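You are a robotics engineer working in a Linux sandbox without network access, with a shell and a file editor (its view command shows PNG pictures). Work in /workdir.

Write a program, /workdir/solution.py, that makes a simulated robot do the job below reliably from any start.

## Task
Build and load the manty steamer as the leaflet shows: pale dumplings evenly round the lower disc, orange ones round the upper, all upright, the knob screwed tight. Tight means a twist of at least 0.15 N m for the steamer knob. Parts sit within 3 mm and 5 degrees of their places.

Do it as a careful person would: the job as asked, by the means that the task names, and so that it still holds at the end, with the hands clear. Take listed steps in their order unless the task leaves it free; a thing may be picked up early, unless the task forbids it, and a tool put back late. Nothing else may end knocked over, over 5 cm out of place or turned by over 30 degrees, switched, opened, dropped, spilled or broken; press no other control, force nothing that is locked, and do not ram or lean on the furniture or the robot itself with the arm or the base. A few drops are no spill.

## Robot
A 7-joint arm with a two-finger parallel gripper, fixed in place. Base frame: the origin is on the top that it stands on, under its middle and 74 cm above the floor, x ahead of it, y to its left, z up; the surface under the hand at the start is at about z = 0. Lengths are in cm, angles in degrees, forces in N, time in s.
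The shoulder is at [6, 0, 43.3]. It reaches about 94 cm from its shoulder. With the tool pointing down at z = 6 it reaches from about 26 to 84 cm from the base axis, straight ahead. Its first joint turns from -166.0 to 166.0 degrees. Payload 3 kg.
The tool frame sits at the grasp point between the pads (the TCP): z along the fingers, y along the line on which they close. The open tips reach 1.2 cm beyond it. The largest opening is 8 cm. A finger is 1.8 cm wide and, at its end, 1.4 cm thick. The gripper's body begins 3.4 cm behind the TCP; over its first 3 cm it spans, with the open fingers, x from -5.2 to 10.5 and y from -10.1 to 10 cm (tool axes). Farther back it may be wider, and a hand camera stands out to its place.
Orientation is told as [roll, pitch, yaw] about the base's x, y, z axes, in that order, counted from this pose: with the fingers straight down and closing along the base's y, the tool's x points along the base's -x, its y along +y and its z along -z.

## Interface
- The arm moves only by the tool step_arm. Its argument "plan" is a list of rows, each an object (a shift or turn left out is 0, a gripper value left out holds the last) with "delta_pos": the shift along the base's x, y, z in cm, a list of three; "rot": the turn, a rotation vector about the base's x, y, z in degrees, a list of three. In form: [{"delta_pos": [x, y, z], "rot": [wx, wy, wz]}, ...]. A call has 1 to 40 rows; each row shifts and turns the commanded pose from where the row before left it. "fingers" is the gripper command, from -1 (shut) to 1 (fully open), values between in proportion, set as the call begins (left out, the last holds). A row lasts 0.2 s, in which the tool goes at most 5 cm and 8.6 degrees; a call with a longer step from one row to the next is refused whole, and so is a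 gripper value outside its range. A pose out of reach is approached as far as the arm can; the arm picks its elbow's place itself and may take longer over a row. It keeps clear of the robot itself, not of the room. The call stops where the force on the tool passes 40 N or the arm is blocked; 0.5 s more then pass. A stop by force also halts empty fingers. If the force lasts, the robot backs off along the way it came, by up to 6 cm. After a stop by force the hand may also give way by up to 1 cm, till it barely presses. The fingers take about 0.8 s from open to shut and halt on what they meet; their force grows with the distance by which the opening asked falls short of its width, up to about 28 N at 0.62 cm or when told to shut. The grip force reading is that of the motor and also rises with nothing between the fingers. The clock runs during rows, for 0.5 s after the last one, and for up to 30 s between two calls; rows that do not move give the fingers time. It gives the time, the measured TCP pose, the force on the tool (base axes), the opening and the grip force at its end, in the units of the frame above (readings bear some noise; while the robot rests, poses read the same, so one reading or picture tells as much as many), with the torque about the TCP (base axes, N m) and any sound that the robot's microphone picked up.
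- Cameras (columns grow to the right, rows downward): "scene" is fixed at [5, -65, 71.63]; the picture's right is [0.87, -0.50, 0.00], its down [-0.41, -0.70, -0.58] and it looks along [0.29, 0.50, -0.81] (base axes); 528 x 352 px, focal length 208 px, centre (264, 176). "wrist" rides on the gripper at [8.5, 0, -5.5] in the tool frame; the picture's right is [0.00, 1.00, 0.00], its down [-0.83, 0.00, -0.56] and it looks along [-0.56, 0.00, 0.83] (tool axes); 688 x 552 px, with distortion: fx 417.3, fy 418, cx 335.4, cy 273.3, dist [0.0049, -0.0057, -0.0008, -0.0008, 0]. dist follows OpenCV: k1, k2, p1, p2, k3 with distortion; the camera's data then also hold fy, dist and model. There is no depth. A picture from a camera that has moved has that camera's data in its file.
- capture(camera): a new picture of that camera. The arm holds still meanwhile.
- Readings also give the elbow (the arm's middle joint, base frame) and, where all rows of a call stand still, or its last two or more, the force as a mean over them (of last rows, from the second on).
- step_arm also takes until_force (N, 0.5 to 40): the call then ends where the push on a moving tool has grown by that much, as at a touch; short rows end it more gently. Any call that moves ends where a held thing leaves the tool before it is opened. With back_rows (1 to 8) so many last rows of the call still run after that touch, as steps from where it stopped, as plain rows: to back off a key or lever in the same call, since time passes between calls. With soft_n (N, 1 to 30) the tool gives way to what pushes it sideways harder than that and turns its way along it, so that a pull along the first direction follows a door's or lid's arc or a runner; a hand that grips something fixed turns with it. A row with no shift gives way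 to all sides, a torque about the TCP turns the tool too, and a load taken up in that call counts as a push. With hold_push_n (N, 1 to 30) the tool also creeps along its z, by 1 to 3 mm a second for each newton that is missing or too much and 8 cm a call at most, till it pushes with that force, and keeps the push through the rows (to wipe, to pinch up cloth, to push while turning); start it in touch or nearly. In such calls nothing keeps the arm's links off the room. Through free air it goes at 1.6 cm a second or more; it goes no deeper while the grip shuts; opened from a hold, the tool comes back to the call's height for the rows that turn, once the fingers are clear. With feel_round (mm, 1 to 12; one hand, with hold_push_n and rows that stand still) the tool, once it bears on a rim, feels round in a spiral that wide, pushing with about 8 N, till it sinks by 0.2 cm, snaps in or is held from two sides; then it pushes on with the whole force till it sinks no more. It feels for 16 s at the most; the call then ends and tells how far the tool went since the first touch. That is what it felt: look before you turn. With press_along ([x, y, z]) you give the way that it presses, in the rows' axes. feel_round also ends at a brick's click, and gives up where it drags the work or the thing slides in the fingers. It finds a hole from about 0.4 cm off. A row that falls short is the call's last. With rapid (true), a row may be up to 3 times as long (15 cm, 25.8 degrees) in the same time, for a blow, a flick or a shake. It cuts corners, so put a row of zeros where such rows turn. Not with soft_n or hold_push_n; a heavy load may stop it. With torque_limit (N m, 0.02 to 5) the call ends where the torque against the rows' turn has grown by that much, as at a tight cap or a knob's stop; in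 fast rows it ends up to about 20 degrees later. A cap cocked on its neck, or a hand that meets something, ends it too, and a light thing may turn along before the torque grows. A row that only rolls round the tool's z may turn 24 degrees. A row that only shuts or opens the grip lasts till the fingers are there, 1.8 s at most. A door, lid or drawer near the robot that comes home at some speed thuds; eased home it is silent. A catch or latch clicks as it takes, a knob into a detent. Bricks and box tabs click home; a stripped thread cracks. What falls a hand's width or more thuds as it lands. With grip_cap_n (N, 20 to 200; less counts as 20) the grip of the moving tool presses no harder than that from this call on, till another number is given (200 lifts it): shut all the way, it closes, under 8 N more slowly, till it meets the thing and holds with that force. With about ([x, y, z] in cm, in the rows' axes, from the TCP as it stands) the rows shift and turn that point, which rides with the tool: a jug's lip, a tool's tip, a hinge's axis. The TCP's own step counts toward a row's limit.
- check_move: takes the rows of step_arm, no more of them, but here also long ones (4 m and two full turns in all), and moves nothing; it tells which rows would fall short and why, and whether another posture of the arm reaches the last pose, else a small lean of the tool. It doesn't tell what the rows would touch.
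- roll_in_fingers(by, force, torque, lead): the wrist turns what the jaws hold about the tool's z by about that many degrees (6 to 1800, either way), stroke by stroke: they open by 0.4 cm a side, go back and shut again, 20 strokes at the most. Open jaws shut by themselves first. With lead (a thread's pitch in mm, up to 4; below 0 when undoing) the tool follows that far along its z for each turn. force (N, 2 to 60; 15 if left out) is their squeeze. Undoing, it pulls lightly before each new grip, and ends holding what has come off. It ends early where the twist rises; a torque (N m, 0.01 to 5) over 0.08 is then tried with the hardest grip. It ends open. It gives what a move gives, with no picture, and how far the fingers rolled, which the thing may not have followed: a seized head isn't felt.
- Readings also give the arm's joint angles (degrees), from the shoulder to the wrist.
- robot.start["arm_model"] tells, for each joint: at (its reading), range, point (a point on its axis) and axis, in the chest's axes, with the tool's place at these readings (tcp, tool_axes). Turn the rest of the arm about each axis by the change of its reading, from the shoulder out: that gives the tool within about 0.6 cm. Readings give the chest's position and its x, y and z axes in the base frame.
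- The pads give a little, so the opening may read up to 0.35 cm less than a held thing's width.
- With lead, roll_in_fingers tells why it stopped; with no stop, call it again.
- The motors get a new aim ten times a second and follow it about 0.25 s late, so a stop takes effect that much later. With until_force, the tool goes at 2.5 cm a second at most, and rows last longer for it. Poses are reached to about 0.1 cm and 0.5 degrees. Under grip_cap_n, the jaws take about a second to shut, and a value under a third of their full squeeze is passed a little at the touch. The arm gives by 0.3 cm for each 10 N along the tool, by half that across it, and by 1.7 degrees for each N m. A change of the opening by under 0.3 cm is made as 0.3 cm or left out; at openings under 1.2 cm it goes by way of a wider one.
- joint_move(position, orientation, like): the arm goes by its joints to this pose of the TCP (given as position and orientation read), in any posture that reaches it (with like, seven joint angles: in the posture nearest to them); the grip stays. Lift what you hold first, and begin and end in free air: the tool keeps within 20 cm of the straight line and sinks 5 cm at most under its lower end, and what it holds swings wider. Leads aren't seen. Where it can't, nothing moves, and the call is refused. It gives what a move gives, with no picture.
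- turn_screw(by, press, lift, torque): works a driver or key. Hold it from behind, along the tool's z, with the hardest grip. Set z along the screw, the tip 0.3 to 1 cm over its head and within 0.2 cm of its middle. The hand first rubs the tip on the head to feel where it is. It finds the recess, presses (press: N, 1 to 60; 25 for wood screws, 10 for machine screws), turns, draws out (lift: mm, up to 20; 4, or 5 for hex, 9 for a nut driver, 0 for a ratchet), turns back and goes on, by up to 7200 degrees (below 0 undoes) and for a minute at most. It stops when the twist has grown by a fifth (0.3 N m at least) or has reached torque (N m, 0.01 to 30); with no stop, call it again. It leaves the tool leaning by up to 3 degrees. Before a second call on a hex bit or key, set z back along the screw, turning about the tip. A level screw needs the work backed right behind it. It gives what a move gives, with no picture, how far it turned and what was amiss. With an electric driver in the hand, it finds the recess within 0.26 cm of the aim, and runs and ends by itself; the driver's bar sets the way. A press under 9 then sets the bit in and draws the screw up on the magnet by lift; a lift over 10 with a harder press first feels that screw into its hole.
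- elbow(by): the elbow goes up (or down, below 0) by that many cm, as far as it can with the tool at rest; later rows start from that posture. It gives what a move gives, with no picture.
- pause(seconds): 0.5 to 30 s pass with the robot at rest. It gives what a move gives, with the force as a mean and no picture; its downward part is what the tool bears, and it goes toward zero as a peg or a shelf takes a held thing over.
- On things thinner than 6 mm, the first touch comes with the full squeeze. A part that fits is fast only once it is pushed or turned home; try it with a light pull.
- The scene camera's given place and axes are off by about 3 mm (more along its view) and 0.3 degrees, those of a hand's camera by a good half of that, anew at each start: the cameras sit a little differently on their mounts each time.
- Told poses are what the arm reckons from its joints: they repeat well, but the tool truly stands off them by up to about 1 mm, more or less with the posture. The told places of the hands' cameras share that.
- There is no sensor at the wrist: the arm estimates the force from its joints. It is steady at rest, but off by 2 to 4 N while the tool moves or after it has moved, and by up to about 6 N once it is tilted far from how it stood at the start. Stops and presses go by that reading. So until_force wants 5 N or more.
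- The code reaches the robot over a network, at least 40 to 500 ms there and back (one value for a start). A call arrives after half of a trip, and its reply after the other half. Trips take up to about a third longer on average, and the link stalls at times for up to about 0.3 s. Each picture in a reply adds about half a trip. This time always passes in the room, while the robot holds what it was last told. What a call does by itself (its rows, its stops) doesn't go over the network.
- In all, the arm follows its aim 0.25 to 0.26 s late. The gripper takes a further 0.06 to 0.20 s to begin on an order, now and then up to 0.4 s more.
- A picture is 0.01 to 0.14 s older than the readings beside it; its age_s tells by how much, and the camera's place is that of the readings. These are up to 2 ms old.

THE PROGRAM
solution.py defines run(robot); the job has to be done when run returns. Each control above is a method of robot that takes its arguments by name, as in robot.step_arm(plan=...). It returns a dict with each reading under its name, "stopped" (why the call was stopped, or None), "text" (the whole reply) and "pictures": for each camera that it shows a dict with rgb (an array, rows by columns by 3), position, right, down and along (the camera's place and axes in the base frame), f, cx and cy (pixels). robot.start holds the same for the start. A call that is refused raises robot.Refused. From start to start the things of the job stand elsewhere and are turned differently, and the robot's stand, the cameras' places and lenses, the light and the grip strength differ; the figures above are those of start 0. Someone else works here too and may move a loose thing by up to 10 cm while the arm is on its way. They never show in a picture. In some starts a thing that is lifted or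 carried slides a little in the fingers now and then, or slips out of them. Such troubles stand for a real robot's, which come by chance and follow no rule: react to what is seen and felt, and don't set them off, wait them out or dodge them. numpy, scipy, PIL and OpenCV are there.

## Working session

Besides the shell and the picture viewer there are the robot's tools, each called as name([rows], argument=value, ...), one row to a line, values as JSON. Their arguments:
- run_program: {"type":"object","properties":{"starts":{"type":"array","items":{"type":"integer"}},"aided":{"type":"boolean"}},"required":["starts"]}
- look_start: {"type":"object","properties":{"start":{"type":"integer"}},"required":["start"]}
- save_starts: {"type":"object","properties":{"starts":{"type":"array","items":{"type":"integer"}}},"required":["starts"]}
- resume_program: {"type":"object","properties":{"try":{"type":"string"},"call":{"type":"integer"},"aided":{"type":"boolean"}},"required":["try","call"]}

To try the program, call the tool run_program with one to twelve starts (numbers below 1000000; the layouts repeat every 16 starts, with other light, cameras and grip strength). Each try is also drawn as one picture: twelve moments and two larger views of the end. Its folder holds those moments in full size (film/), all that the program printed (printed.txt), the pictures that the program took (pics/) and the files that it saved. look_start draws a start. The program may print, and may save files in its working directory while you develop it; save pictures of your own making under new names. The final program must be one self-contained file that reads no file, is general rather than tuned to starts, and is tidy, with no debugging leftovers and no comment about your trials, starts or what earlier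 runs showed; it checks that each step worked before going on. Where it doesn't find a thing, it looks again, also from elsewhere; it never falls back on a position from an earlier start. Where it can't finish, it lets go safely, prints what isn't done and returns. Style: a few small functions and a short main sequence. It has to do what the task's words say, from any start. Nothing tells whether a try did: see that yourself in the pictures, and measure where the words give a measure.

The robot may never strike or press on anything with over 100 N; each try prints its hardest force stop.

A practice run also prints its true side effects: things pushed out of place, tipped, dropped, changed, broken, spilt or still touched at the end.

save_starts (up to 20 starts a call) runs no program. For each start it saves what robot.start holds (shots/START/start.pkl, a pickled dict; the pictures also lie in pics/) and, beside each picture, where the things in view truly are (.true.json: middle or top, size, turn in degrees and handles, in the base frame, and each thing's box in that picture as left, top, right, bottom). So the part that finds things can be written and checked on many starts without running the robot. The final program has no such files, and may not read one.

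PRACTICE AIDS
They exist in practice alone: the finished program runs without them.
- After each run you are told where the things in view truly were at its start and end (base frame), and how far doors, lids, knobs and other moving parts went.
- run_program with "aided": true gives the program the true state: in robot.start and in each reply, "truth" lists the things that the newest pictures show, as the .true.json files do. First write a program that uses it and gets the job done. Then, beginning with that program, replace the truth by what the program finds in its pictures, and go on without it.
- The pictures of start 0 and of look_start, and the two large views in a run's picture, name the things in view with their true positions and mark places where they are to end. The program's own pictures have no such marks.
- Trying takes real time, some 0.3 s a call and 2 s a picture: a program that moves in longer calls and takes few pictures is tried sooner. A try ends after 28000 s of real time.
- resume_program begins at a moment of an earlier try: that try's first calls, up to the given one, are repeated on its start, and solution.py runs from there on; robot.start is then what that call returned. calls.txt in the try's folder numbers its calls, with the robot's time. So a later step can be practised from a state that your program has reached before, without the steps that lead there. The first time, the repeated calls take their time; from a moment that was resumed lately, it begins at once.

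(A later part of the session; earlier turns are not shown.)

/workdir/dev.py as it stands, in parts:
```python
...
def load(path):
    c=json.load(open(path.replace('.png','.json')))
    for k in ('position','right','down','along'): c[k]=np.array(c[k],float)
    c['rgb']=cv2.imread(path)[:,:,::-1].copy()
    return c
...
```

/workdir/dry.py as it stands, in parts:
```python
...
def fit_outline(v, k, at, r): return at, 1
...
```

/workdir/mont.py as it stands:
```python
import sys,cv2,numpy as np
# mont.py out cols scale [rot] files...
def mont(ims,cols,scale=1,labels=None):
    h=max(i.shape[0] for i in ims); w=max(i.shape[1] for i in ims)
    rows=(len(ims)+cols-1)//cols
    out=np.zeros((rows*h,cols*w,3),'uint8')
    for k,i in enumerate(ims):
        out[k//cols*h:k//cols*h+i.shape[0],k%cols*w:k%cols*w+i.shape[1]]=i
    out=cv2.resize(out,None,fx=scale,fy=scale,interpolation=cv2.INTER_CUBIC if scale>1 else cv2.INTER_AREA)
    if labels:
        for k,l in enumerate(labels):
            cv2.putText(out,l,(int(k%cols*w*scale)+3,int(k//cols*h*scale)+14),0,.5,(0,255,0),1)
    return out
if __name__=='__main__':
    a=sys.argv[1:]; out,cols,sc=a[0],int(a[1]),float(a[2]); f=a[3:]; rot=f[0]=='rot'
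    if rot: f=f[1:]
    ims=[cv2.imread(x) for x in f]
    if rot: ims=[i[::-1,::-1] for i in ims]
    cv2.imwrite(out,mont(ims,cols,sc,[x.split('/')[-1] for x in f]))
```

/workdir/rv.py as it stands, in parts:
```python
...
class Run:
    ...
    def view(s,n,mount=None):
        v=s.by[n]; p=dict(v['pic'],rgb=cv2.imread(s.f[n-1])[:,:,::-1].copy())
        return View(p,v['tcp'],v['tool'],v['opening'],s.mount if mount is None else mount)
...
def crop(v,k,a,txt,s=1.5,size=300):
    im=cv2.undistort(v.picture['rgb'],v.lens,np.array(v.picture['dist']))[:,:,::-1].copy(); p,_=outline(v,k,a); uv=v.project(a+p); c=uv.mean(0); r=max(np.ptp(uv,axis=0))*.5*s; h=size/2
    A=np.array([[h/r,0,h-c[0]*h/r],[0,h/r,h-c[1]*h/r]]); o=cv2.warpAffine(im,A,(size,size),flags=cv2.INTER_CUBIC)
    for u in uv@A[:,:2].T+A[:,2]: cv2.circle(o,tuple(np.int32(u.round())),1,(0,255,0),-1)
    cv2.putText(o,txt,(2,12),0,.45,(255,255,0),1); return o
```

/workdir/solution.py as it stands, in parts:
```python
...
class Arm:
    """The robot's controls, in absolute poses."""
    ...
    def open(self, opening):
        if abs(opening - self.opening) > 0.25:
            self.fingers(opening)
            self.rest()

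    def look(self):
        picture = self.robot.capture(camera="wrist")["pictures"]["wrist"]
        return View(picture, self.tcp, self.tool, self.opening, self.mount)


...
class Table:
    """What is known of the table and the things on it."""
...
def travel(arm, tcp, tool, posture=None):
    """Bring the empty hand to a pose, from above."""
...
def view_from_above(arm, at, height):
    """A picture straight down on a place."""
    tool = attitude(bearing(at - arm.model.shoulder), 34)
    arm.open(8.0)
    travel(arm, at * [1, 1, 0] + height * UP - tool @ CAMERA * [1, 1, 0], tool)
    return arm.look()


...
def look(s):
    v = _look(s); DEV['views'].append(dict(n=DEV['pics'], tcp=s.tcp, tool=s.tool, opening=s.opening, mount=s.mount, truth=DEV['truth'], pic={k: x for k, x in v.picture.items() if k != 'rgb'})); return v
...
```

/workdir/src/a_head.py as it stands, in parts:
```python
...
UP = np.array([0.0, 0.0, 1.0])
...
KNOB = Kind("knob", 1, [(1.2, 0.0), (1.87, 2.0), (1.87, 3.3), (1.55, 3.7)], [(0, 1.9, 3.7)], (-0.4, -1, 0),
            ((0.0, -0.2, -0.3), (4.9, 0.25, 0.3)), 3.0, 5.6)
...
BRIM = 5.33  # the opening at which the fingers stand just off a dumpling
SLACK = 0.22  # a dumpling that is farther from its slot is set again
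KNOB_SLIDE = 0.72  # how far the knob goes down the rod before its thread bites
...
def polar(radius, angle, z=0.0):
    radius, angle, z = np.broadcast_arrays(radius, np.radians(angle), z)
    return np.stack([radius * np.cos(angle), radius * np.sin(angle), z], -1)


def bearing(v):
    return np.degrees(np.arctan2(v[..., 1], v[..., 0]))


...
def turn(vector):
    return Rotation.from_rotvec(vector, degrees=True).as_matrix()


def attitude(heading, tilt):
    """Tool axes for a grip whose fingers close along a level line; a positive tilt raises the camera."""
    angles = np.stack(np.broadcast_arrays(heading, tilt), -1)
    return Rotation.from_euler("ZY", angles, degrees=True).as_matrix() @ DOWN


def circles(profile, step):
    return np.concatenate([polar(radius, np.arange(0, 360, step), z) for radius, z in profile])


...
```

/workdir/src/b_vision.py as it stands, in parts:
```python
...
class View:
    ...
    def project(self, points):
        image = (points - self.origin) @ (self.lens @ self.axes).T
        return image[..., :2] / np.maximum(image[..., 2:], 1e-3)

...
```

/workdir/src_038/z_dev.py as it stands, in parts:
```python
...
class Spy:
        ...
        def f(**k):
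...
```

```bash
cd /workdir && cat src/e_find.py
```

```text
# ---------------------------------------------------------------- taking stock

def rise(arm):
    """Bring the hand up to where it is clear of everything."""
    if arm.tcp[2] < HIGH - 1:
        arm.go(high_point(arm.model, arm.tcp, arm.tool), arm.tool)


def travel(arm, tcp, tool, posture=None):
    """Bring the empty hand to a pose, from above."""
    rise(arm)
    high = tcp if tcp[2] >= HIGH else high_point(arm.model, tcp, tool)
    arm.swing(high, tool, arm.model.posture(high, tool[None])[0][0] if posture is None else posture)
    if tcp[2] < HIGH:
        arm.go(tcp, tool)


def locate(view, thing, reach=1.5):
    """Bring a thing's place up to date from a close picture; tells how far it has changed."""
    if thing.kind is DISC:
        at, axis, _ = fit_disc(view, thing.at, reach) or (None, None, None)
        seen = at is not None and abs(at[2] - thing.at[2]) < 0.6 and span(axis) < 0.07
        log_seen(view, thing, at, float(seen))
    else:
        at, score = fit_outline(view, thing.kind, thing.at, reach)
        seen = score > (0.3 if span(at - thing.at) < 0.3 else 0.45)
        log_seen(view, thing, at, score)
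    if not seen:
        raise Setback(f"the {thing.kind.name} is not where it was")
    change = (at - thing.at) * [1, 1, 0]
    thing.at = thing.at + change
    return change


def locate_steamer(view, table, reach=1.5):
    others = [thing for thing in table.things if table.on_steamer(thing) and thing is not table.top]
    change = locate(view, table.top, reach)
    for thing in others:
        thing.at = thing.at + change


def view_from_above(arm, at, height):
    """A picture straight down on a place."""
    tool = attitude(bearing(at - arm.model.shoulder), 34)
    arm.open(8.0)
    travel(arm, at * [1, 1, 0] + height * UP - tool @ CAMERA * [1, 1, 0], tool)
    return arm.look()


def overview(arm, turned):
    """Pictures of the whole table from high up."""
    views = []
    arm.open(8.0)
    for radius, tilt, azimuths in ((34, 30, range(-72, 73, 36)), (52, 8, range(66, -67, -22))):
        for azimuth in np.add(azimuths, turned):
            travel(arm, arm.model.shoulder * [1, 1, 0] + polar(radius, azimuth, 44), attitude(azimuth, tilt))
            views.append(arm.look())
    return views


def find_loose_parts(views, table):
    table.things = [thing for thing in table.things if thing.fixed]
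    for kind in KINDS:
        if len(table.all(kind)) == kind.count:
            continue
        if kind in (STAND, DISC):
            found = sightings(views, kind, [0.0], lambda views, spot: 0.0)
        else:
            floors = [disc.at[2] + DISC_FLOOR for disc in table.all(DISC) if disc is table.top]
            found = sightings(views, kind, [BOARD_TOP] + floors, table.ground)
        log('found', kind.name, [(round(float(s), 2), *a.round(1).tolist()) for s, a in found][:kind.count + 2] if DEV['surveys'] else [round(float(s), 2) for s, a in found])
        for score, at in found:
            taken = any(np.linalg.norm(at - thing.at) < (10 if kind is DISC else 4) for thing in table.things)
            if score > 0.6 and not taken and len(table.all(kind)) < kind.count:
                table.things.append(Thing(kind, at))
    DEV['surveys'] += 1
    return [kind.name for kind in KINDS if len(table.all(kind)) < kind.count]


def survey(arm, table):
    """Find all the parts; tells the pictures that it took."""
    views = []
    if any(thing.fixed for thing in table.things):
        views.append(view_from_above(arm, table.rod, 28))
        locate_steamer(views[0], table, reach=11)
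    for turned in (0, 11, -11):
        views += overview(arm, turned)
        missing = find_loose_parts(views, table)
        if not missing:
            return views
    raise Setback(f"a {missing[0]} is nowhere to be seen")


def calibrate(arm, table):
    """Find how the camera sits on its mount, from a disc's holes seen from several sides."""
    disc = min(table.all(DISC), key=lambda disc: abs(span(disc.at - arm.model.shoulder) - 45))
    heading, views = bearing(disc.at - arm.model.shoulder), []
    for spin, tilt in ((120, 0), (30, 0), (-60, 0), (0, 45)):
        travel(arm, disc.at + 16 * UP, attitude(heading + spin, tilt))
        views.append(arm.look())
    fits = [fit_disc(view, disc.at) for view in views]
    if not all(fits):
        raise Setback("the disc is not where it was")

    def misfit(x):
        for view in views:
            view.correct(x[:6])
        floor = disc.at + [*x[6:], DISC_FLOOR]
        return np.concatenate([ring_misfit(view, fit[2], floor) for view, fit in zip(views, fits)] + [0.15 * x[:6]])
    best = least_squares(misfit, np.zeros(8), loss="soft_l1", f_scale=0.03)
    log('calib', best.x, np.std(best.fun))
    if np.std(best.fun) > 0.06:
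        raise Setback("the pictures of the disc don't agree")
    arm.mount = best.x[:6]


def take_stock(arm, table):
    """Find the parts; the first time, also calibrate the camera and map the table."""
    views = survey(arm, table)
    if table.room is None:
        calibrate(arm, table)
        for view in views:
            view.correct(arm.mount)
        if find_loose_parts(views, table):
            views = survey(arm, table)
        table.make_maps(views)
        table.phase = bearing(table.rod - arm.model.shoulder)
```

```bash
cd /workdir && cat src/f_job.py; cat src/z_dev.py
```

```text
# ---------------------------------------------------------------- handling

def hold_softly(arm):
    """Close on a dumpling from just outside it in two of the jaws' least steps; longer ones make them press."""
    for opening in (BRIM, BRIM + 0.5) * 3 + (BRIM,):
        arm.fingers(opening)
        if abs(arm.opening - BRIM) < 0.08:
            break
    jaw = [arm.opening]
    for _ in range(2):
        before = arm.opening
        for less in (0.21, 0.27):
            arm.fingers(before - less)
            for _ in range(2):
                jaw.append((arm.opening, arm.reply['grasp_force']))
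                if arm.reply["grasp_force"] > 3.3 or arm.opening < before - 0.45:
                    arm.open(PALE.opening)
                    log('     JAW EVENT', *jaw)
                    raise Setback("the fingers began to press")
                arm.rest()
            if arm.opening < before - 0.12:
                break
    log('     jaw', *jaw)


def hold_firmly(arm):
    arm.fingers(0, cap=200)
    arm.rest()


def hover_point(thing, foot, tool):
    return grip_point(thing, foot, tool) - HOVER * tool[:, 2]


def pick(arm, route):
    """Grip and lift the route's thing; tells how far off its known place a close look found it."""
    thing, tool = route.thing, route.tools[0]
    arm.open(thing.kind.opening)
    travel(arm, hover_point(thing, thing.at, tool), tool, route.posture)
    change = locate(arm.look(), thing)
    if span(change) > 1.0:
        raise Setback(f"the {thing.kind.name} has been moved")
    grip = grip_point(thing, thing.at, tool)
    arm.go(grip - 4 * tool[:, 2], tool)
    arm.go(grip, tool, speed=1.0, until_force=8)
    arm.settle(grip, tool)
    (hold_softly if thing.kind.soft else hold_firmly)(arm)
    arm.load, arm.trail = thing, []
    arm.go(route.tcps[0] + change, tool, speed=1.5)
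    if not arm.holds():
        raise Setback(f"the {thing.kind.name} didn't come along")
    arm.go(route.tcps[1], route.tools[1])
    return change


def carry(arm, route):
    arm.go(route.tcps[2:], route.tools[2:], speed=2.0)
    if not arm.holds():
        raise Setback(f"the {route.thing.kind.name} has slipped out of the fingers")


def let_go(arm, opening):
    """Open the fingers and back off along them."""
    arm.open(opening)
    arm.load = None
    arm.go(arm.tcp - HOVER * arm.tool[:, 2], arm.tool, speed=2.0)


def set_down(arm, goal):
    thing, tool = arm.load, arm.tool
    grip = grip_point(thing, goal, tool)
    arm.go(grip + 0.6 * UP, tool, speed=1.0)
    arm.settle(grip, tool)
    thing.at = goal
    let_go(arm, thing.kind.opening)


def clear_hand(arm):
    """After a setback: take a load back the way it came, let go and withdraw."""
    way = arm.trail[::-1]
    for _ in range(8):
        if not way or not arm.holds():
            break
        way = way[arm.follow(*map(np.array, zip(*way)), speed=1.0, until_force=10):]
        if "force" in (arm.reply["stopped"] or "") and np.linalg.norm(arm.tcp - arm.trail[0][0]) < 5:
            break
    if arm.tcp[2] < ROD_TOP + 5:
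        arm.open(max(arm.opening, arm.load.kind.opening if arm.load else 5.0))
        arm.move(arm.tcp - HOVER * arm.tool[:, 2], speed=2.0)
    arm.load = None
    arm.move(high_point(arm.model, arm.tcp, arm.tool))


def in_reach(arm, route):
    """Take the empty hand to where the route begins, and ask the robot whether it can go the whole of it."""
    thing, take, put = route.thing, route.tools[0], route.tools[-1]
    hover = hover_point(thing, thing.at, take)
    travel(arm, high_point(arm.model, hover, take), take, route.posture)
    return arm.can_go([hover, grip_point(thing, thing.at, take), *route.tcps, grip_point(thing, route.goal, put),
                       hover_point(thing, route.goal, put)], [take, take, *route.tools, put, put])


def find_route(arm, table, errands, tilts, level):
    """A route for the first of these pairs of a thing and its goal that has one; None if none has."""
    for thing, goal in errands:
        for thing.short in (0.0, 0.4, 0.8)[:3 if tilts is ALL_TILTS else 1]:
            for route in islice(plan_routes(arm.model, table, thing, goal, tilts, level), 6):
                if in_reach(arm, route):
                    log('route', thing.kind.name, thing.at, goal, desc(route), thing.short)
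                    return route
                log('NOT IN REACH', thing.kind.name, thing.at, goal, desc(route), thing.short)
        log('no route', thing.kind.name, thing.at, goal)
    return None


def bring_nearer(arm, table, things):
    """Set one of these awkwardly lying things on a free part of the table; tells whether there was a way."""
    errands = [(thing, place) for thing in things for place in table.free_places(arm.model.shoulder)]
    route = find_route(arm, table, errands, ALL_TILTS, 6.0)
    if route:
        pick(arm, route)
        carry(arm, route)
        set_down(arm, route.goal)
    return bool(route)


def choose_route(arm, table, errands, tilts, level):
    """Like find_route, but a thing is first brought nearer where there is none."""
    route = find_route(arm, table, errands, tilts, level)
    if not route and bring_nearer(arm, table, [thing for thing, _ in errands]):
        route = find_route(arm, table, errands, tilts, level)
    if not route:
        raise Setback(f"there is no way to bring the {errands[0][0].kind.name}")
    return route


# ---------------------------------------------------------------- the steps of the leaflet

def make_room(arm, table):
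    """Fetch out what the steamer would box in."""
    for thing in table.loose(KNOB) + table.loose(PALE) + table.loose(ORANGE):
        if table.top.kind is STAND and boxed_in(arm.model, table, thing):
            bring_nearer(arm, table, [thing])


def sight_rod(arm, table, route):
    """Look at the steamer in the posture that will bring a part to its rod."""
    arm.open(8.0)
    travel(arm, table.rod + 22 * UP, route.tools[-1])
    locate_steamer(arm.look(), table)


def see_held_disc(arm):
    """The foot and the axis of the disc in the fingers, which has to sit as it was gripped."""
    expected = arm.tcp - DISC.grip_height * UP
    foot, axis, _ = fit_disc(arm.look(), expected) or (None, None, None)
    log('in hand', None if foot is None else foot - expected, axis, truth(DISC, expected))
    if foot is None or np.linalg.norm(foot - expected) > 0.8 or span(axis) > 0.07:
        raise Setback("the disc has slid in the fingers")
    return foot, axis


def line_up_disc(arm, over):
    """Bring the held disc's foot to this place, level, by its holes."""
    for _ in range(5):
        foot, axis = see_held_disc(arm)
        if span(foot - over) < 0.07 and abs(foot[2] - over[2]) < 0.3 and span(axis) < 0.015:
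            return foot
        levelled = Rotation.align_vectors(UP, axis)[0].as_matrix()
        arm.settle(over + levelled @ (arm.tcp - foot), levelled @ arm.tool)
    raise Setback("the disc won't line up with the rod")


def lower_on_rod(arm, depth):
    """Go down by this much from just over the rod; where the bore catches on its end, feel for the way."""
    top = arm.tcp[2]
    for _ in range(6):
        before = arm.tcp[2]
        arm.move(np.r_[arm.tcp[:2], top - depth], speed=min(0.5, depth / 6), until_force=8)
        show(arm, f'down {arm.tcp[2] - top + depth:.2f}')
        if arm.tcp[2] < top - depth + 0.3 or not arm.holds():
            return
        if arm.tcp[2] > max(before - 0.15, top - 0.9):
            arm.note(arm.robot.step_arm(plan=[{}] * 3, hold_push_n=8, feel_round=3, press_along=[0, 0, -1]))
            show(arm, f'felt {arm.tcp[2] - top + depth:.2f}')
    raise Setback(f"the {arm.load.kind.name} won't go down the rod")


def mount_disc(arm, table, seat):
    if table.top.at[2] > seat - 0.1:
        return
    tilts = (52, 56) if seat == SEATS[0] else (-20, -10, 0, 10, 20, 30, 40, 50)
    food = np.mean([thing.at for thing in table.all(PALE if seat == SEATS[0] else ORANGE)], 0)
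    discs = sorted(table.loose(DISC), key=lambda disc: span(disc.at - food))
    route = choose_route(arm, table, [(disc, table.rod + seat * UP) for disc in discs], tilts, OVER_ROD)
    sight_rod(arm, table, route)
    pick(arm, route)
    see_held_disc(arm)
    carry(arm, route)
    foot = line_up_disc(arm, table.rod + (ROD_TOP + 0.6) * UP)
    lower_on_rod(arm, foot[2] - seat)
    route.thing.at = table.rod + seat * UP
    table.close_stack()
    let_go(arm, DISC.opening)
    locate_steamer(arm.look(), table)


def ring_errands(arm, table, kind):
    """Each dumpling that is out of place with each slot that is free for it, the handiest pair first."""
    shoulder, dumplings = arm.model.shoulder, table.all(kind)
    slots = table.top.at + polar(RING, table.phase + 72 * np.arange(5), DISC_FLOOR)
    misses = np.array([span(slots - thing.at) for thing in dumplings])
    log('RING', kind.name, misses.min(1), [span(truth(kind, t.at)[:3] - slots + table.top.at - truth(DISC, table.top.at)[:3]).min().round(2).item() for t in dumplings if t.at[2] > 2 and truth(kind, t.at) is not None and truth(DISC, table.top.at) is not None])
    stray = sorted(np.flatnonzero(misses.min(1) > SLACK), key=lambda i: span(dumplings[i].at - shoulder))
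    empty = sorted(np.flatnonzero(misses.min(0) > SLACK), key=lambda j: -span(slots[j] - shoulder))
    pairs = [((misses[i, j] > 3, abs(a - b), abs(span(dumplings[i].at - shoulder) - 50)), dumplings[i], slots[j])
             for a, i in enumerate(stray) for b, j in enumerate(empty) if np.delete(misses[:, j], i).min() > 5.3]
    return [dumplings[i] for i in stray], [pair[1:] for pair in sorted(pairs, key=lambda pair: pair[0])]


def load_disc(arm, table, kind):
    for _ in range(3 * kind.count):
        if not table.loose(kind):
            return
        view = view_from_above(arm, table.rod, table.top.at[2] + 16)
        locate_steamer(view, table)
        for thing in filter(table.on_steamer, table.all(kind)):
            locate(view, thing)
        stray, errands = ring_errands(arm, table, kind)
        if not stray:
            return
        route = find_route(arm, table, errands, ALL_TILTS, max(6.0, table.top.at[2] + 2.5))
        if route is None:
            if bring_nearer(arm, table, stray):
                continue
            raise Setback(f"there is no way to bring a {kind.name}")
        change = pick(arm, route)
        goal = route.goal + change / 2 * table.on_steamer(route.thing)  # its middle lies between the two sightings
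        carry(arm, route)
        view = arm.look()
        log_held(arm, view)
        seen = fit_disc(view, table.top.at)
        set_down(arm, goal + (seen[0] - table.top.at if seen else 0) * np.array([1, 1, 0]))
    raise Setback(f"the {kind.name}s won't stay in their places")


def mount_knob(arm, table):
    knob = table.all(KNOB)[0]
    if knob.fixed:
        return
    route = choose_route(arm, table, [(knob, table.rod + ROD_TOP * UP)], (0,), OVER_ROD)
    sight_rod(arm, table, route)
    pick(arm, route)
    carry(arm, route)
    expected = arm.tcp - KNOB.grip_height * UP
    foot, score = fit_outline(arm.look(), KNOB, expected, 1.0)
    log('     knob held', foot - expected, score, truth(KNOB, expected))
    if score < 0.36 or span(foot - expected) > 0.3:
        raise Setback("the knob has slid in the fingers")
    arm.settle(grip_point(knob, table.rod + (ROD_TOP + 0.5) * UP, arm.tool), route.tools[-1])
    lower_on_rod(arm, 0.5 + KNOB_SLIDE)
    knob.at = table.rod + SEATS[2] * UP
    table.close_stack()
    let_go(arm, KNOB.opening)


def screw_stroke(arm, grip, tool):
    """Give the knob one stroke from this pose, and a hard turn more if it resists; tells whether it did."""
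    arm.open(KNOB.opening)
    arm.go(grip, tool)
    arm.settle(grip, tool)
    stopped = arm.note(arm.robot.roll_in_fingers(by=STROKE, force=20, torque=TWIST, lead=PITCH))
    log('     stroke', arm.tcp - grip, np.round(arm.q), stopped)
    if stopped and "twist" not in stopped or span(arm.tcp - grip) > 0.5:
        raise Setback(stopped or "the hand has drawn the steamer aside")
    if stopped:
        hold_firmly(arm)
        arm.go(arm.tcp, turn(-18 * UP) @ arm.tool)
        arm.look(); log('     hard', [(t['name'][8:], t['yaw']) for t in DEV['truth'] if t['name'][8:] in ('knob', 'disc')])
    return bool(stopped)


def screw_round(arm, table):
    """Sight the knob anew and give it some strokes; tells whether it has resisted two of them in a row."""
    knob = table.all(KNOB)[0]
    tool = attitude(bearing(knob.at - arm.model.shoulder), 0)
    arm.open(KNOB.opening)
    travel(arm, hover_point(knob, knob.at, tool), tool)
    view = arm.look()
    locate_steamer(view, table)
    at, score = fit_outline(view, KNOB, knob.at + 0.3 * UP, 1.0)
    log('KNOB', at - knob.at, score, truth(KNOB, knob.at))
    if score < 0.4 or span(at - knob.at) > 0.8:
        knob.fixed = False
        raise Setback("the knob isn't on the rod")
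    grip, resisted = grip_point(knob, knob.at, tool) + 0.2 * UP, 0
    arm.go(grip, tool, speed=1.0, until_force=8)
    for _ in range(8):
        resisted = resisted + 1 if screw_stroke(arm, grip, turn(0.6 * STROKE * UP) @ tool) else 0
        if resisted == 2:
            break
    let_go(arm, KNOB.opening)
    return resisted == 2


def tighten_knob(arm, table):
    if not any(screw_round(arm, table) for _ in range(5)):
        raise Setback("the knob doesn't get tight")


STEPS = [("room to work", make_room), ("lower disc", mount_disc, SEATS[0]), ("pale dumplings", load_disc, PALE),
         ("upper disc", mount_disc, SEATS[1]), ("orange dumplings", load_disc, ORANGE),
         ("knob on the rod", mount_knob), ("knob tight", tighten_knob)]


def run(robot):
    arm, table, undone = Arm(robot), Table(), STEPS
    for _ in range(ATTEMPTS):
        try:
            take_stock(arm, table)
            for number, (_, step, *details) in enumerate(STEPS):
                undone = STEPS[number:]
                step(arm, table, *details)
            rise(arm)
            print("The steamer is built and loaded, and its knob is tight.")
            return
        except (Setback, robot.Refused) as setback:
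            print(f"Setback: {setback}")
            log('SETBACK', setback)
            clear_hand(arm)
    print("Not done:", ", ".join(name for name, *_ in undone))




# ---------------------------------------------------------------- DEV
import pickle, traceback
np.set_printoptions(precision=2, suppress=True, linewidth=200)
NAMES = {STAND: 'steamer stand', DISC: 'steamer disc', PALE: 'meat dumpling', ORANGE: 'pumpkin dumpling', KNOB: 'steamer knob'}
DEV = dict(truth=[], calls=0, pics=0, views=[], surveys=0)
def log(*a): print(f"[{DEV['calls']}/{DEV['pics']}]", *[round(float(x), 3) if isinstance(x, (float, np.floating)) else x for x in a])
def desc(r): return f"t{np.degrees(np.arcsin(r.tools[0][2,0])):.0f} h{wrap(bearing(r.tools[0][:,1])-90):.0f}>{wrap(bearing(r.tools[-1][:,1])-90):.0f} l{r.tcps[-1][2]:.0f} c{r.cost:.0f}"
def log_held(arm, view):
    foot = arm.tcp - grip_point(arm.load, np.zeros(3), arm.tool); t = truth(arm.load.kind, arm.tcp)
    at, score = fit_outline(view, arm.load.kind, foot, 1.0)
    log('     held', at - foot, score, None if t is None else t - [*foot, 0, 0])
def truth(kind, near):
    T = [t for t in DEV['truth'] if t['name'] == NAMES[kind]]
    if not T: return None
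    t = min(T, key=lambda t: span(np.array(t['centre']) - near))
    return np.array([*t['centre'][:2], t['foot_top_z'][0], t['tilt'], t['yaw']])
def log_seen(view, thing, at, score):
    t = truth(thing.kind, thing.at)
    log('  seen', thing.kind.name, score, at, 'err', None if t is None or at is None else at - t[:3], None if t is None else t[3:])
def cheat(thing):
    t = truth(thing.kind, thing.at)
    if t is not None and np.linalg.norm(t[:3] - thing.at) < .6 and t[3] < 5:
        log('CHEAT'); return t[:3]
SKIP = ('clock','position','orientation','contact_force','moment','gripper_width','grasp_force','joint angles','elbow','chest position','chest axes')
def extra(d): return [l for l in d['text'].split('\n') if l.split(':')[0] not in SKIP and not l.startswith(('joints allow', 'mean force', 'stopped', 'stops so far'))]
def show(arm, tag):
    d = arm.reply
    log('  ', tag, 'F', d['contact_force'], 'M', d['moment'], 'w', d['gripper_width'], 'g', d['grasp_force'], np.int32(d['joint angles']))
class Spy:
    def __init__(s, r): s.r = r; s.start = r.start; s.Refused = r.Refused
    def __getattr__(s, n):
        def f(**k):
            d = getattr(s.r, n)(**k); DEV['calls'] += 1
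            if n == 'capture':
                DEV['pics'] += 1; DEV['truth'] = d.get('truth') or []
            elif n == 'check_move':
                if 'every' not in d['text']: log('      >', d['text'][:150])
            elif d.get('stopped') or extra(d): log('      >', n, d.get('stopped'), extra(d), d['position'] if 'left' in str(d.get('stopped')) else '')
            if n == 'capture':
                for t in DEV['truth']:
                    if t['name'] in NAMES.values() and t['tilt'] > 8 and (key := (t['name'], round(t['tilt'] / 20))) not in DEV:
                        DEV[key] = 1; log('TILTED', t['name'], t['centre'], t['tilt'])
            return d
        return f
_look = Arm.look
def look(s):
    v = _look(s); DEV['views'].append(dict(n=DEV['pics'], tcp=s.tcp, tool=s.tool, opening=s.opening, mount=s.mount, truth=DEV['truth'], pic={k: x for k, x in v.picture.items() if k != 'rgb'})); return v
Arm.look = look
_run = run
def run(robot):
    try: _run(Spy(robot))
    except Exception: log('EXC', traceback.format_exc()[-900:])
    pickle.dump(DEV['views'], open('views.pkl', 'wb'))
    print('\n' * 3000)
```

```bash
cd /workdir && cat t46.py rv.py exp6.py dry.py mk.sh lg.sh sm.py; ls runs | tail -15; ls runs/043_start12; ./lg.sh 043_start12 200 | tail -40
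```

```text
from t31 import *
R=Run('runs/043_start12'); ims=[]
for n in range(79,103):
    v=R.view(n); p=np.array([49.9,-33.6,0])
    if not in_sight(v,KNOB,p): continue
    sp=[s for s in round_spots(v,KNOB,1.2) if span(s-p)<4]
    at,s=fit_outline(v,KNOB,p,1.5)
    print(n,len(round_spots(v,KNOB,1.2)),sp,at,round(s,2),has_colours(v,KNOB,at))
    ims.append(crop(v,KNOB,at,f'{n} {s:.2f}',2.5,240))
cv2.imwrite('v/c.png',mont(ims[:10],5,1))
# load the views of a dev run
import pickle,glob,sys,time
exec(''.join(open(f).read() for f in sorted(glob.glob('src/[abcd]_*.py'))))
from mont import mont
np.set_printoptions(precision=2,suppress=True,linewidth=170)
N={'steamer stand':STAND,'steamer disc':DISC,'meat dumpling':PALE,'pumpkin dumpling':ORANGE,'steamer knob':KNOB}
class Run:
    def __init__(s,d):
        s.d=d; s.V=pickle.load(open(d+'/views.pkl','rb')); s.f=sorted(glob.glob(d+'/pics/*wrist.png'),key=lambda x:int(x.split('/')[-1].split('_')[0]))
        s.f=s.f[len(s.f)-s.V[-1]['n']:]; s.by={v['n']:v for v in s.V}; s.mount=s.V[-1]['mount']
    def view(s,n,mount=None):
        v=s.by[n]; p=dict(v['pic'],rgb=cv2.imread(s.f[n-1])[:,:,::-1].copy())
        return View(p,v['tcp'],v['tool'],v['opening'],s.mount if mount is None else mount)
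    def truth(s,n,kind=None):
        return [(N[t['name']],np.array([*t['centre'][:2],t['foot_top_z'][0]]),t['tilt']) for t in s.by[n]['truth'] if t['name'] in N and kind in (None,N[t['name']])]
def crop(v,k,a,txt,s=1.5,size=300):
    im=cv2.undistort(v.picture['rgb'],v.lens,np.array(v.picture['dist']))[:,:,::-1].copy(); p,_=outline(v,k,a); uv=v.project(a+p); c=uv.mean(0); r=max(np.ptp(uv,axis=0))*.5*s; h=size/2
    A=np.array([[h/r,0,h-c[0]*h/r],[0,h/r,h-c[1]*h/r]]); o=cv2.warpAffine(im,A,(size,size),flags=cv2.INTER_CUBIC)
    for u in uv@A[:,:2].T+A[:,2]: cv2.circle(o,tuple(np.int32(u.round())),1,(0,255,0),-1)
    cv2.putText(o,txt,(2,12),0,.45,(255,255,0),1); return o
def _run(robot):
    arm, table = Arm(robot), Table()
    rod = arm.tcp * [1, 1, 0]
    table.things = [Thing(STAND, rod, True), Thing(DISC, rod + SEATS[0] * UP, True), Thing(DISC, rod + SEATS[1] * UP, True), Thing(KNOB, rod + SEATS[2] * UP, True)]
    let_go(arm, KNOB.opening)
    calibrate_saved(arm)
    tighten_knob(arm, table)
def calibrate_saved(arm):
    import glob
    best = None
    for f in glob.glob('/workdir/runs/027_start*/views.pkl'):
        v = pickle.load(open(f, 'rb'))
        for w in v[20:]:
            if np.linalg.norm(w['tcp'] - (arm.tcp - 6 * UP)) < 1.0: best = w['mount']
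    log('mount', best)
    if best is not None: arm.mount = best
import pickle, glob, time, sys, json
exec(''.join(open(f).read() for f in sorted(glob.glob('src/[a-z]_*.py'))))
N = {v: k for k, v in NAMES.items()}
OUT = []
def log(*a):
    if a[0] == 'route': OUT.append(f"{a[1][:2]}{'*%.0f,%.0f' % tuple(a[3][:2]) if a[3][2] == 0 else ''}:{a[4].replace(' ', '')}{'/%s' % a[5] if a[5] else ''}")
    if a[0] == 'no route': OUT.append(f"NO-{a[1][:2]}")
class FakeArm:
    def __init__(s, d): s.model = Kinematics(d); s.tcp = np.zeros(3); s.tool = DOWN; s.load = None
    def __getattr__(s, n): return lambda *a, **k: None
def nothing(*a, **k): return None
view_from_above = locate_steamer = locate = carry = lower_on_rod = let_go = travel = fit_disc = log_held = see_held_disc = nothing
def fit_outline(v, k, at, r): return at, 1
def in_reach(arm, route): return True
def pick(arm, route): arm.load = route.thing; return np.zeros(3)
def set_down(arm, goal): arm.load.at = goal
def line_up_disc(arm, over): return over
def layout(s):
    d = pickle.load(open(f'shots/{s % 16}/start.pkl', 'rb'))
    things = json.load(open(f'shots/{s % 16}/pics/000_scene.true.json'))['things']
    T = Table(); T.things = [Thing(N[t['name']], np.array([*t['centre'][:2], t['foot_top_z'][0]])) for t in things if t['name'] in N]
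    if s >= 16:
        rng = np.random.default_rng(s); c = T.rod.copy(); R = turn(rng.uniform(-8, 8) * UP); sh = np.r_[rng.uniform(-1, 3), rng.uniform(-3, 3), 0]
        for t in T.things: t.at = c + R @ (t.at - c) + sh
    T.room = np.full(CELLS.shape[:2], 99.)
    outlines = np.vstack([thing.at + circles(thing.kind.profile, 30) for thing in T.things])
    among = Delaunay(outlines[:, :2]).find_simplex(CELLS[..., :2]) >= 0
    T.top_room = distance_transform_edt(among & (T.room_among_things(T.all(PALE) + T.all(ORANGE)) > 4))
    return d, T
if __name__ == '__main__':
    for s in map(int, sys.argv[1:]):
        d, T = layout(s); arm = FakeArm(d); t0 = time.time(); OUT.clear()
        T.phase = bearing(T.rod - arm.model.shoulder)
        try:
            for _, step, *details in STEPS[:-1]: step(arm, T, *details)
        except Setback as e: OUT.append(f'FAIL {e}')
        print(s, len(T.things), ' '.join(OUT), f'{time.time() - t0:.0f}s', flush=True)
cat src/[a-z]_*.py > solution.py
#!/bin/sh
# short log of a run
grep -v "^$" runs/$1/printed.txt | grep -v "seen disc 1.0\| jaw \|closed\|carried\|found\|Setback:\|in hand\|calib" | grep -v "stopped in row 1: the held thing left" | awk '(!/seen/ || $0 !~ / 0\.[6-9][0-9]* \[/) && (!/holds/ || $3 < 0.45)' | sed 's/the commanded pose.*//; s/ dumpling//' | cut -c1-${2:-170}
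import sys,glob,re
for d in sorted(glob.glob(f'runs/{sys.argv[1]}_start*'), key=lambda d:int(d.split('start')[1])):
    L=[l for l in open(d+'/printed.txt').read().split('\n') if l.strip()]
    print('==',d[5:],L[-1][:60], re.findall(r'^\[(\d+/\d+)\]',"\n".join(L),re.M)[-1])
    for k in ('pale','orange'):
        r=[l for l in L if 'RING '+k in l]
        if r: print('   ',k,len(r),r[-1].split('dumpling')[1])
    for l in L:
        if re.search('TILTED|limit at|SETBACK|EXC|no route|NOT IN|felt|Error|heard',l): print('   ',l[:150])
        m=re.search(r'knob held \[.*\] ([\d.]+) ',l)
        if m and float(m.group(1))<.55: print('   ',l[:130])
        m=re.search(r'  held \[.*\] [\d.]+ \[(.*)\]',l)
        if m:
            v=[float(x) for x in m.group(1).split()]
            if max(map(abs,v[:3]))>.3 or v[3]>4: print('   ',l[:130])
        m=re.search(r'seen .* ([\d.]+) \[',l)
        if m and float(m.group(1))<.46: print('   ',l[:130])
    print('    hard',[re.findall(r'-?\d+(?=\.0)',l)[1:] for l in L if ' hard ' in l])
042_start23
042_start24
042_start27
043_start11
043_start12
043_start18
043_start25
043_start29
043_start32
043_start33
043_start34
043_start35
043_start39
043_start42
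043_start45
calls.txt
film
film.png
pics
printed.txt
solution.py
views.pkl
[325/38] RING pale [0.02 0.13 0.06 0.   0.06] [0.12, 0.15, 0.01, 0.07, 0.06]
[328/38] route disc [ 76.59 -31.79   0.  ] [ 55.41 -17.57   7.8 ] t50 h-135>-105 l22 c7 0.0
[356/43]    down 0.01 F [0.6, 4.1, -2.7] M [-0.04, -0.17, 0.02] w 2.57 g 22.9 [-47  39  15 116  47  55  33]
[366/45] RING orange [21.14 29.29 35.63 28.18 24.11] []
[369/45] route orange [ 52.51 -47.71   1.2 ] [ 61.26 -19.63   8.15] t0 h-22>-22 l12 c7 0.0
[374/46]   seen orange 0.302 [ 54.  -47.    1.2] err [-0.6 -1.6  0. ] [  0. -33.]
[374/46] SETBACK the orange is not where it was
[409/60] RING orange [29.28 35.58 28.25 21.2  21.6 ] []
[412/60] route orange [ 54.45 -45.33   1.2 ] [ 61.23 -19.63   8.15] t0 h-8>-22 l12 c7 0.0
[445/62]      held [ 0.01 -0.02  0.  ] 0.399 [  0.03  -0.1   -0.05   0.   -48.  ]
[458/63] RING orange [29.28 35.57 28.24 21.2   0.13] [0.06]
[461/63] route orange [ 60.15 -44.37   1.2 ] [ 55.24 -23.75   8.15] t10 h-75>-98 l12 c8 0.0
[492/65]      held [-0.08 -0.02  0.  ] 0.535 [-0.07 -0.07  0.03  0.   94.  ]
[505/66] RING orange [29.27 35.56 28.23  0.04  0.1 ] [0.03, 0.06]
[508/66] route orange [ 59.54 -52.72   1.2 ] [ 59.17 -12.65   8.15] t0 h15>53 l17 c11 0.0
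[541/68]      held [-0.15  0.03  0.  ] 0.483 [ 0.02  0.05  0.01  0.   54.  ]
[554/69] RING orange [ 0.03 35.55 28.22  0.03  0.14] [0.03, 0.03, 0.06]
[557/69] route orange [ 67.28 -49.3    1.2 ] [ 49.46 -19.33   8.15] t-10 h-38>15 l12 c12 0.0
[591/71]      held [ 0.02 -0.06  0.  ] 0.411 [  -0.04   -0.07   -0.04    0.   -142.  ]
[604/72] RING orange [ 0.06 35.58  0.15  0.05  0.08] [0.03, 0.16, 0.03, 0.06]
[607/72] route orange [ 66.92 -57.35   1.2 ] [ 51.89 -12.44   8.15] t-28 h-60>-60 l12 c34 0.0
[641/74]      held [ 0.59 -1.    0.  ] 0.314 [ 0.05 -0.18 -0.05  0.   67.  ]
[654/75] RING orange [0.08 0.12 0.17 0.03 0.09] [0.03, 0.16, 0.16, 0.03, 0.06]
[657/75] route knob [ 50.47 -34.42   0.  ] [ 55.4  -17.55  14.8 ] t0 h38>53 l21 c1 0.0
[673/77]       > step_arm stopped in row 6: the held thing left the tool; 
[674/77] SETBACK stopped in row 6: the held thing left the tool; 
[684/78] TILTED steamer knob [49.9, -33.6, 1.7] 71
[757/114] SETBACK a knob is nowhere to be seen
[834/151] SETBACK a knob is nowhere to be seen
[911/188] SETBACK a knob is nowhere to be seen
[988/225] SETBACK a knob is nowhere to be seen
[1065/262] SETBACK a knob is nowhere to be seen
[1142/299] SETBACK a knob is nowhere to be seen
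[1219/336] SETBACK a knob is nowhere to be seen
[1296/373] SETBACK a knob is nowhere to be seen
[1373/410] SETBACK a knob is nowhere to be seen
[1450/447] SETBACK a knob is nowhere to be seen
[1527/484] SETBACK a knob is nowhere to be seen
[1604/521] SETBACK a knob is nowhere to be seen
Not done: knob on the rod, knob tight
```

```bash
cd /workdir && python - <<'E'
from rv import *
R=Run('runs/043_start12')
for n in (76,77,78,79,80,90):
    for t in R.by[n]['truth']:
        if 'knob' in t['name']: print(n,t)
E
sed -n 668,690p runs/043_start12/calls.txt | cut -c1-200; cat t31.py | head -30
```

```text
76 {'name': 'steamer knob', 'centre': [50.5, -34.3, 1.9], 'size': [3.8, 3.8, 3.7], 'yaw': -29.0, 'tilt': 0, 'foot_top_z': [0.0, 3.7]}
77 {'name': 'steamer knob', 'centre': [50.5, -34.3, 1.9], 'size': [3.8, 3.8, 3.7], 'yaw': -29.0, 'tilt': 0, 'foot_top_z': [0.0, 3.7]}
78 {'name': 'steamer knob', 'centre': [49.9, -33.6, 1.7], 'size': [3.8, 3.8, 3.7], 'yaw': 2.0, 'tilt': 71, 'foot_top_z': [-1.2, 4.7]}
79 {'name': 'steamer knob', 'centre': [49.9, -33.6, 1.7], 'size': [3.8, 3.8, 3.7], 'yaw': 2.0, 'tilt': 71, 'foot_top_z': [-1.2, 4.7]}
80 {'name': 'steamer knob', 'centre': [49.9, -33.6, 1.7], 'size': [3.8, 3.8, 3.7], 'yaw': 2.0, 'tilt': 71, 'foot_top_z': [-1.2, 4.7]}
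90 {'name': 'steamer knob', 'centre': [49.9, -33.6, 1.7], 'size': [3.8, 3.8, 3.7], 'yaw': 2.0, 'tilt': 71, 'foot_top_z': [-1.2, 4.7]}
668 964.2 s step_arm
669 965.3 s step_arm
670 966.5 s step_arm
671 967.5 s step_arm
672 968.3 s step_arm
673 969.9 s step_arm
674 970.8 s step_arm
675 971.6 s step_arm
676 973.0 s step_arm
677 973.8 s step_arm
678 976.0 s step_arm
679 978.6 s step_arm
680 979.8 s step_arm
681 980.6 s step_arm
682 983.1 s joint_move
683 985.1 s step_arm
684 985.2 s capture
685 987.5 s step_arm
686 989.8 s joint_move
687 989.9 s capture
688 991.7 s joint_move
689 991.8 s capture
690 993.8 s joint_move
from rv import *
def surveys(R):
    ns=[v['n'] for v in R.V if abs(v['tcp'][2]-44)<1]
    out=[];cur=[]
    for n in ns:
        if cur and (n!=cur[-1]+1 or len(cur)==12): out.append(cur);cur=[]
        cur.append(n)
    return [c for c in out+[cur] if len(c)==12]
if __name__=='__main__':
  for d in sorted(glob.glob('runs/036_*')+glob.glob('runs/027_*')):
    R=Run(d); res=[]
    for S in surveys(R)[:3]:
        V=[R.view(n,np.zeros(6) if S[0]==1 else None) for n in S]
        T=[]
        for n in S:
            for k,p,t in R.truth(n):
                if k in (KNOB,PALE,ORANGE) and p[2]<1.5 and not any(span(p-q)<1 for _,q in T): T.append((k,p))
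        for k,p in T:
            fr=[]
            for v in V:
                if not in_sight(v,k,p): continue
                red=v.sample(v.project(p*[1,1,0]+[0,0,1.2]+circles([(3.3,0.0)],10))[None])[0]@[0,1,-1]
                fr.append((red>.35).sum()/max(1,np.isfinite(red).sum()))
            fr=np.array(fr); bare=p[2]<.6
            if (bare and fr.min()<.6) or (not bare and fr.max()>.4): print(d[5:],S[0],k.name[:4],p,fr)
```

```bash
cd /workdir && sed -i 's/^SLACK = 0.22/SLACK = 0.19/' src/a_head.py && cat > exp10.py <<'E'

def _run(robot):
    arm, table = Arm(robot), Table()
    arm.mount = pickle.load(open('/workdir/runs/043_start12/views.pkl', 'rb'))[-1]['mount']
    at = np.array([49.9, -33.6, 0])
    for h in (12, 16, 20):
        view_from_above(arm, at, h)
    for spin in (0, 90, -90):
        tool = attitude(bearing(at - arm.model.shoulder) + spin, 0)
        travel(arm, at + 10 * UP, tool)
        arm.look()
E
cat src/[a-z]_*.py exp10.py > solution.py
```

```text
(no output)
```

resume_program(try="043_start12", call=683, aided=true)

```text
start 12: the program ran to its end; ended at 1034 s after 24 calls; force stops 0; side effects: none; picture: runs/044_start12/film.png
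truly, at the start (base frame, cm): steamer stand middle [55.4, -17.5, 7.4], turned -39.0 degrees; steamer disc middle [41.1, 3.4, 2.8], turned -50.0 degrees; meat dumpling middle [22.2, -14.7, 3.1], turned -70.0 degrees; meat dumpling middle [24.9, -22.9, 3.1], turned -20.0 degrees; meat dumpling middle [28.1, -31.0, 3.1], turned 30.0 degrees; meat dumpling middle [30.4, -16.4, 3.1], turned 80.0 degrees; meat dumpling middle [33.2, -24.6, 3.1], turned 130.0 degrees; steamer disc middle [76.6, -31.8, 2.8], turned -44.0 degrees; pumpkin dumpling middle [52.7, -47.8, 2.8], turned -34.0 degrees; pumpkin dumpling middle [59.7, -52.8, 2.8], turned 16.0 degrees; pumpkin dumpling middle [67.1, -57.4, 2.8], turned 66.0 degrees; pumpkin dumpling middle [60.2, -44.3, 2.8], turned 116.0 degrees; pumpkin dumpling middle [67.4, -49.3, 2.8], turned 166.0 degrees; steamer knob middle [50.5, -34.3, 1.9], turned -29.0 degrees; meat dumpling board middle [28.3, -21.7, 0.6], turned -70.0 degrees
truly, at the end (base frame, cm): steamer disc middle [55.4, -17.6, 5.0], turned -80.0 degrees; steamer disc middle [55.4, -17.6, 10.6], turned -12.0 degrees; pumpkin dumpling middle [61.3, -19.7, 9.7], turned -48.0 degrees; steamer knob middle [49.9, -33.6, 1.7], turned 2.0 degrees; pumpkin dumpling board middle [61.7, -49.8, 0.6], turned -34.0 degrees; meat dumpling board middle [28.3, -21.7, 0.6], turned -70.0 degrees
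```

```bash
cd /workdir && cat > t47.py <<'E'
from rv import *
R=Run('runs/044_start12'); ims=[]
for n in range(1,7):
    v=R.view(n); p=np.array([49.9,-33.6,0])
    ims.append(crop(v,KNOB,p,f'{n}',2.0,400))
cv2.imwrite('v/c.png',mont(ims,3,1))
E
python t47.py
```

```text
(no output)
```

View /workdir/v/c.png

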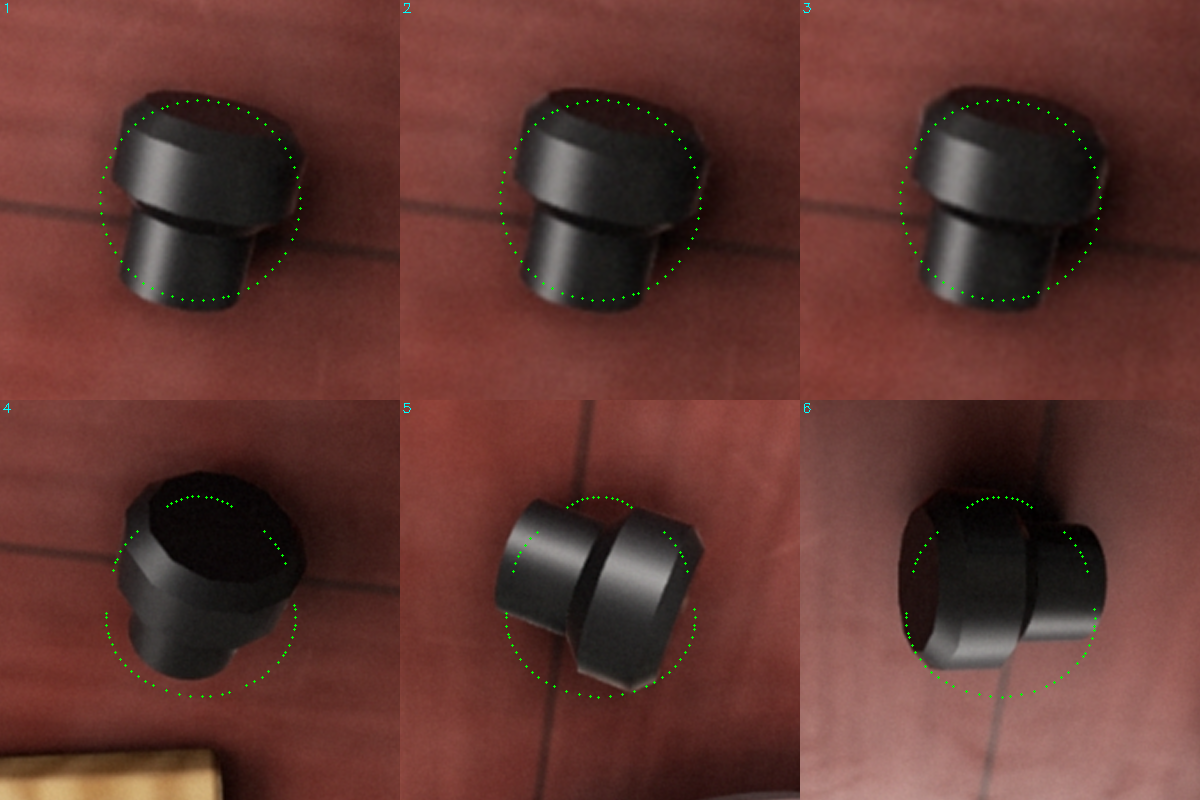

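```bash
cd /workdir && cat > t48.py <<'E'
from rv import *
from dataclasses import replace
import time
def outline(view, kind, at):
    points = circles(kind.profile, 3)
    if getattr(kind,'lean',0):
        points = (points - 2.2*UP) @ turn(polar(kind.lean, kind.toward + 90)).T
        points -= points[:,2].min()*UP
    outward = polar(1.0, np.arange(0, 360, 6))[:, :2]
    return points[np.argmax(view.project(at + points) @ outward.T, 0)], outward
import rv; rv.outline=outline
def mk(l,t):
    k=copy(KNOB); k.lean=l; k.toward=t; return k
R=Run('runs/044_start12'); ims=[]
for n in range(1,7):
    v=R.view(n); p=np.array([49.9,-33.6,0]); t0=time.time()
    K=[mk(0,0),mk(180,0)]+[mk(l,t) for l in (71,90) for t in range(0,360,10)]
    F=[fit_outline(v,k,p,1.2) for k in K]
    o=np.argsort([-f[1] for f in F])
    print(n,[(K[i].lean,K[i].toward,round(F[i][1],2),F[i][0][:2].round(2).tolist()) for i in o[:4]], 'upright',F[0][1],F[1][1],time.time()-t0)
    ims.append(crop(v,K[o[0]],F[o[0]][0],f'{n}',2.0,400))
cv2.imwrite('v/c.png',mont(ims,3,1))
E
python t48.py
```

```text
1 [(71, 130, np.float64(0.85), [49.69, -33.4]), (90, 130, np.float64(0.75), [49.71, -33.41]), (90, 140, np.float64(0.71), [49.79, -33.41]), (71, 140, np.float64(0.68), [49.7, -33.45])] upright 0.34896928314617137 0.439830351860046 0.77325439453125
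2 [(71, 130, np.float64(0.79), [49.72, -33.36]), (71, 120, np.float64(0.71), [49.72, -33.38]), (90, 130, np.float64(0.68), [49.79, -33.36]), (71, 140, np.float64(0.68), [49.75, -33.38])] upright 0.39228453214445913 0.4872985699416461 0.8305869102478027
3 [(71, 130, np.float64(0.82), [49.68, -33.38]), (71, 120, np.float64(0.76), [49.75, -33.32]), (71, 140, np.float64(0.74), [49.72, -33.42]), (90, 130, np.float64(0.72), [49.79, -33.39])] upright 0.4146007021192814 0.42338787113246623 0.8257765769958496
4 [(71, 130, np.float64(0.89), [49.79, -33.43]), (71, 140, np.float64(0.69), [49.8, -33.45]), (71, 120, np.float64(0.68), [49.75, -33.42]), (90, 130, np.float64(0.68), [49.7, -33.28])] upright 0.3575949395545195 0.6281363180968212 0.874945878982544
5 [(71, 130, np.float64(0.73), [49.78, -33.31]), (71, 140, np.float64(0.59), [49.79, -33.32]), (90, 250, np.float64(0.55), [49.64, -33.81]), (90, 130, np.float64(0.54), [49.87, -33.34])] upright 0.3957283920923669 0.31858424071833696 0.7766861915588379
6 [(71, 130, np.float64(0.79), [49.76, -33.34]), (90, 140, np.float64(0.7), [49.73, -33.32]), (71, 120, np.float64(0.65), [49.79, -33.37]), (90, 130, np.float64(0.59), [49.72, -33.45])] upright 0.3514379836512241 0.27951438339927814 0.7359871864318848
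```

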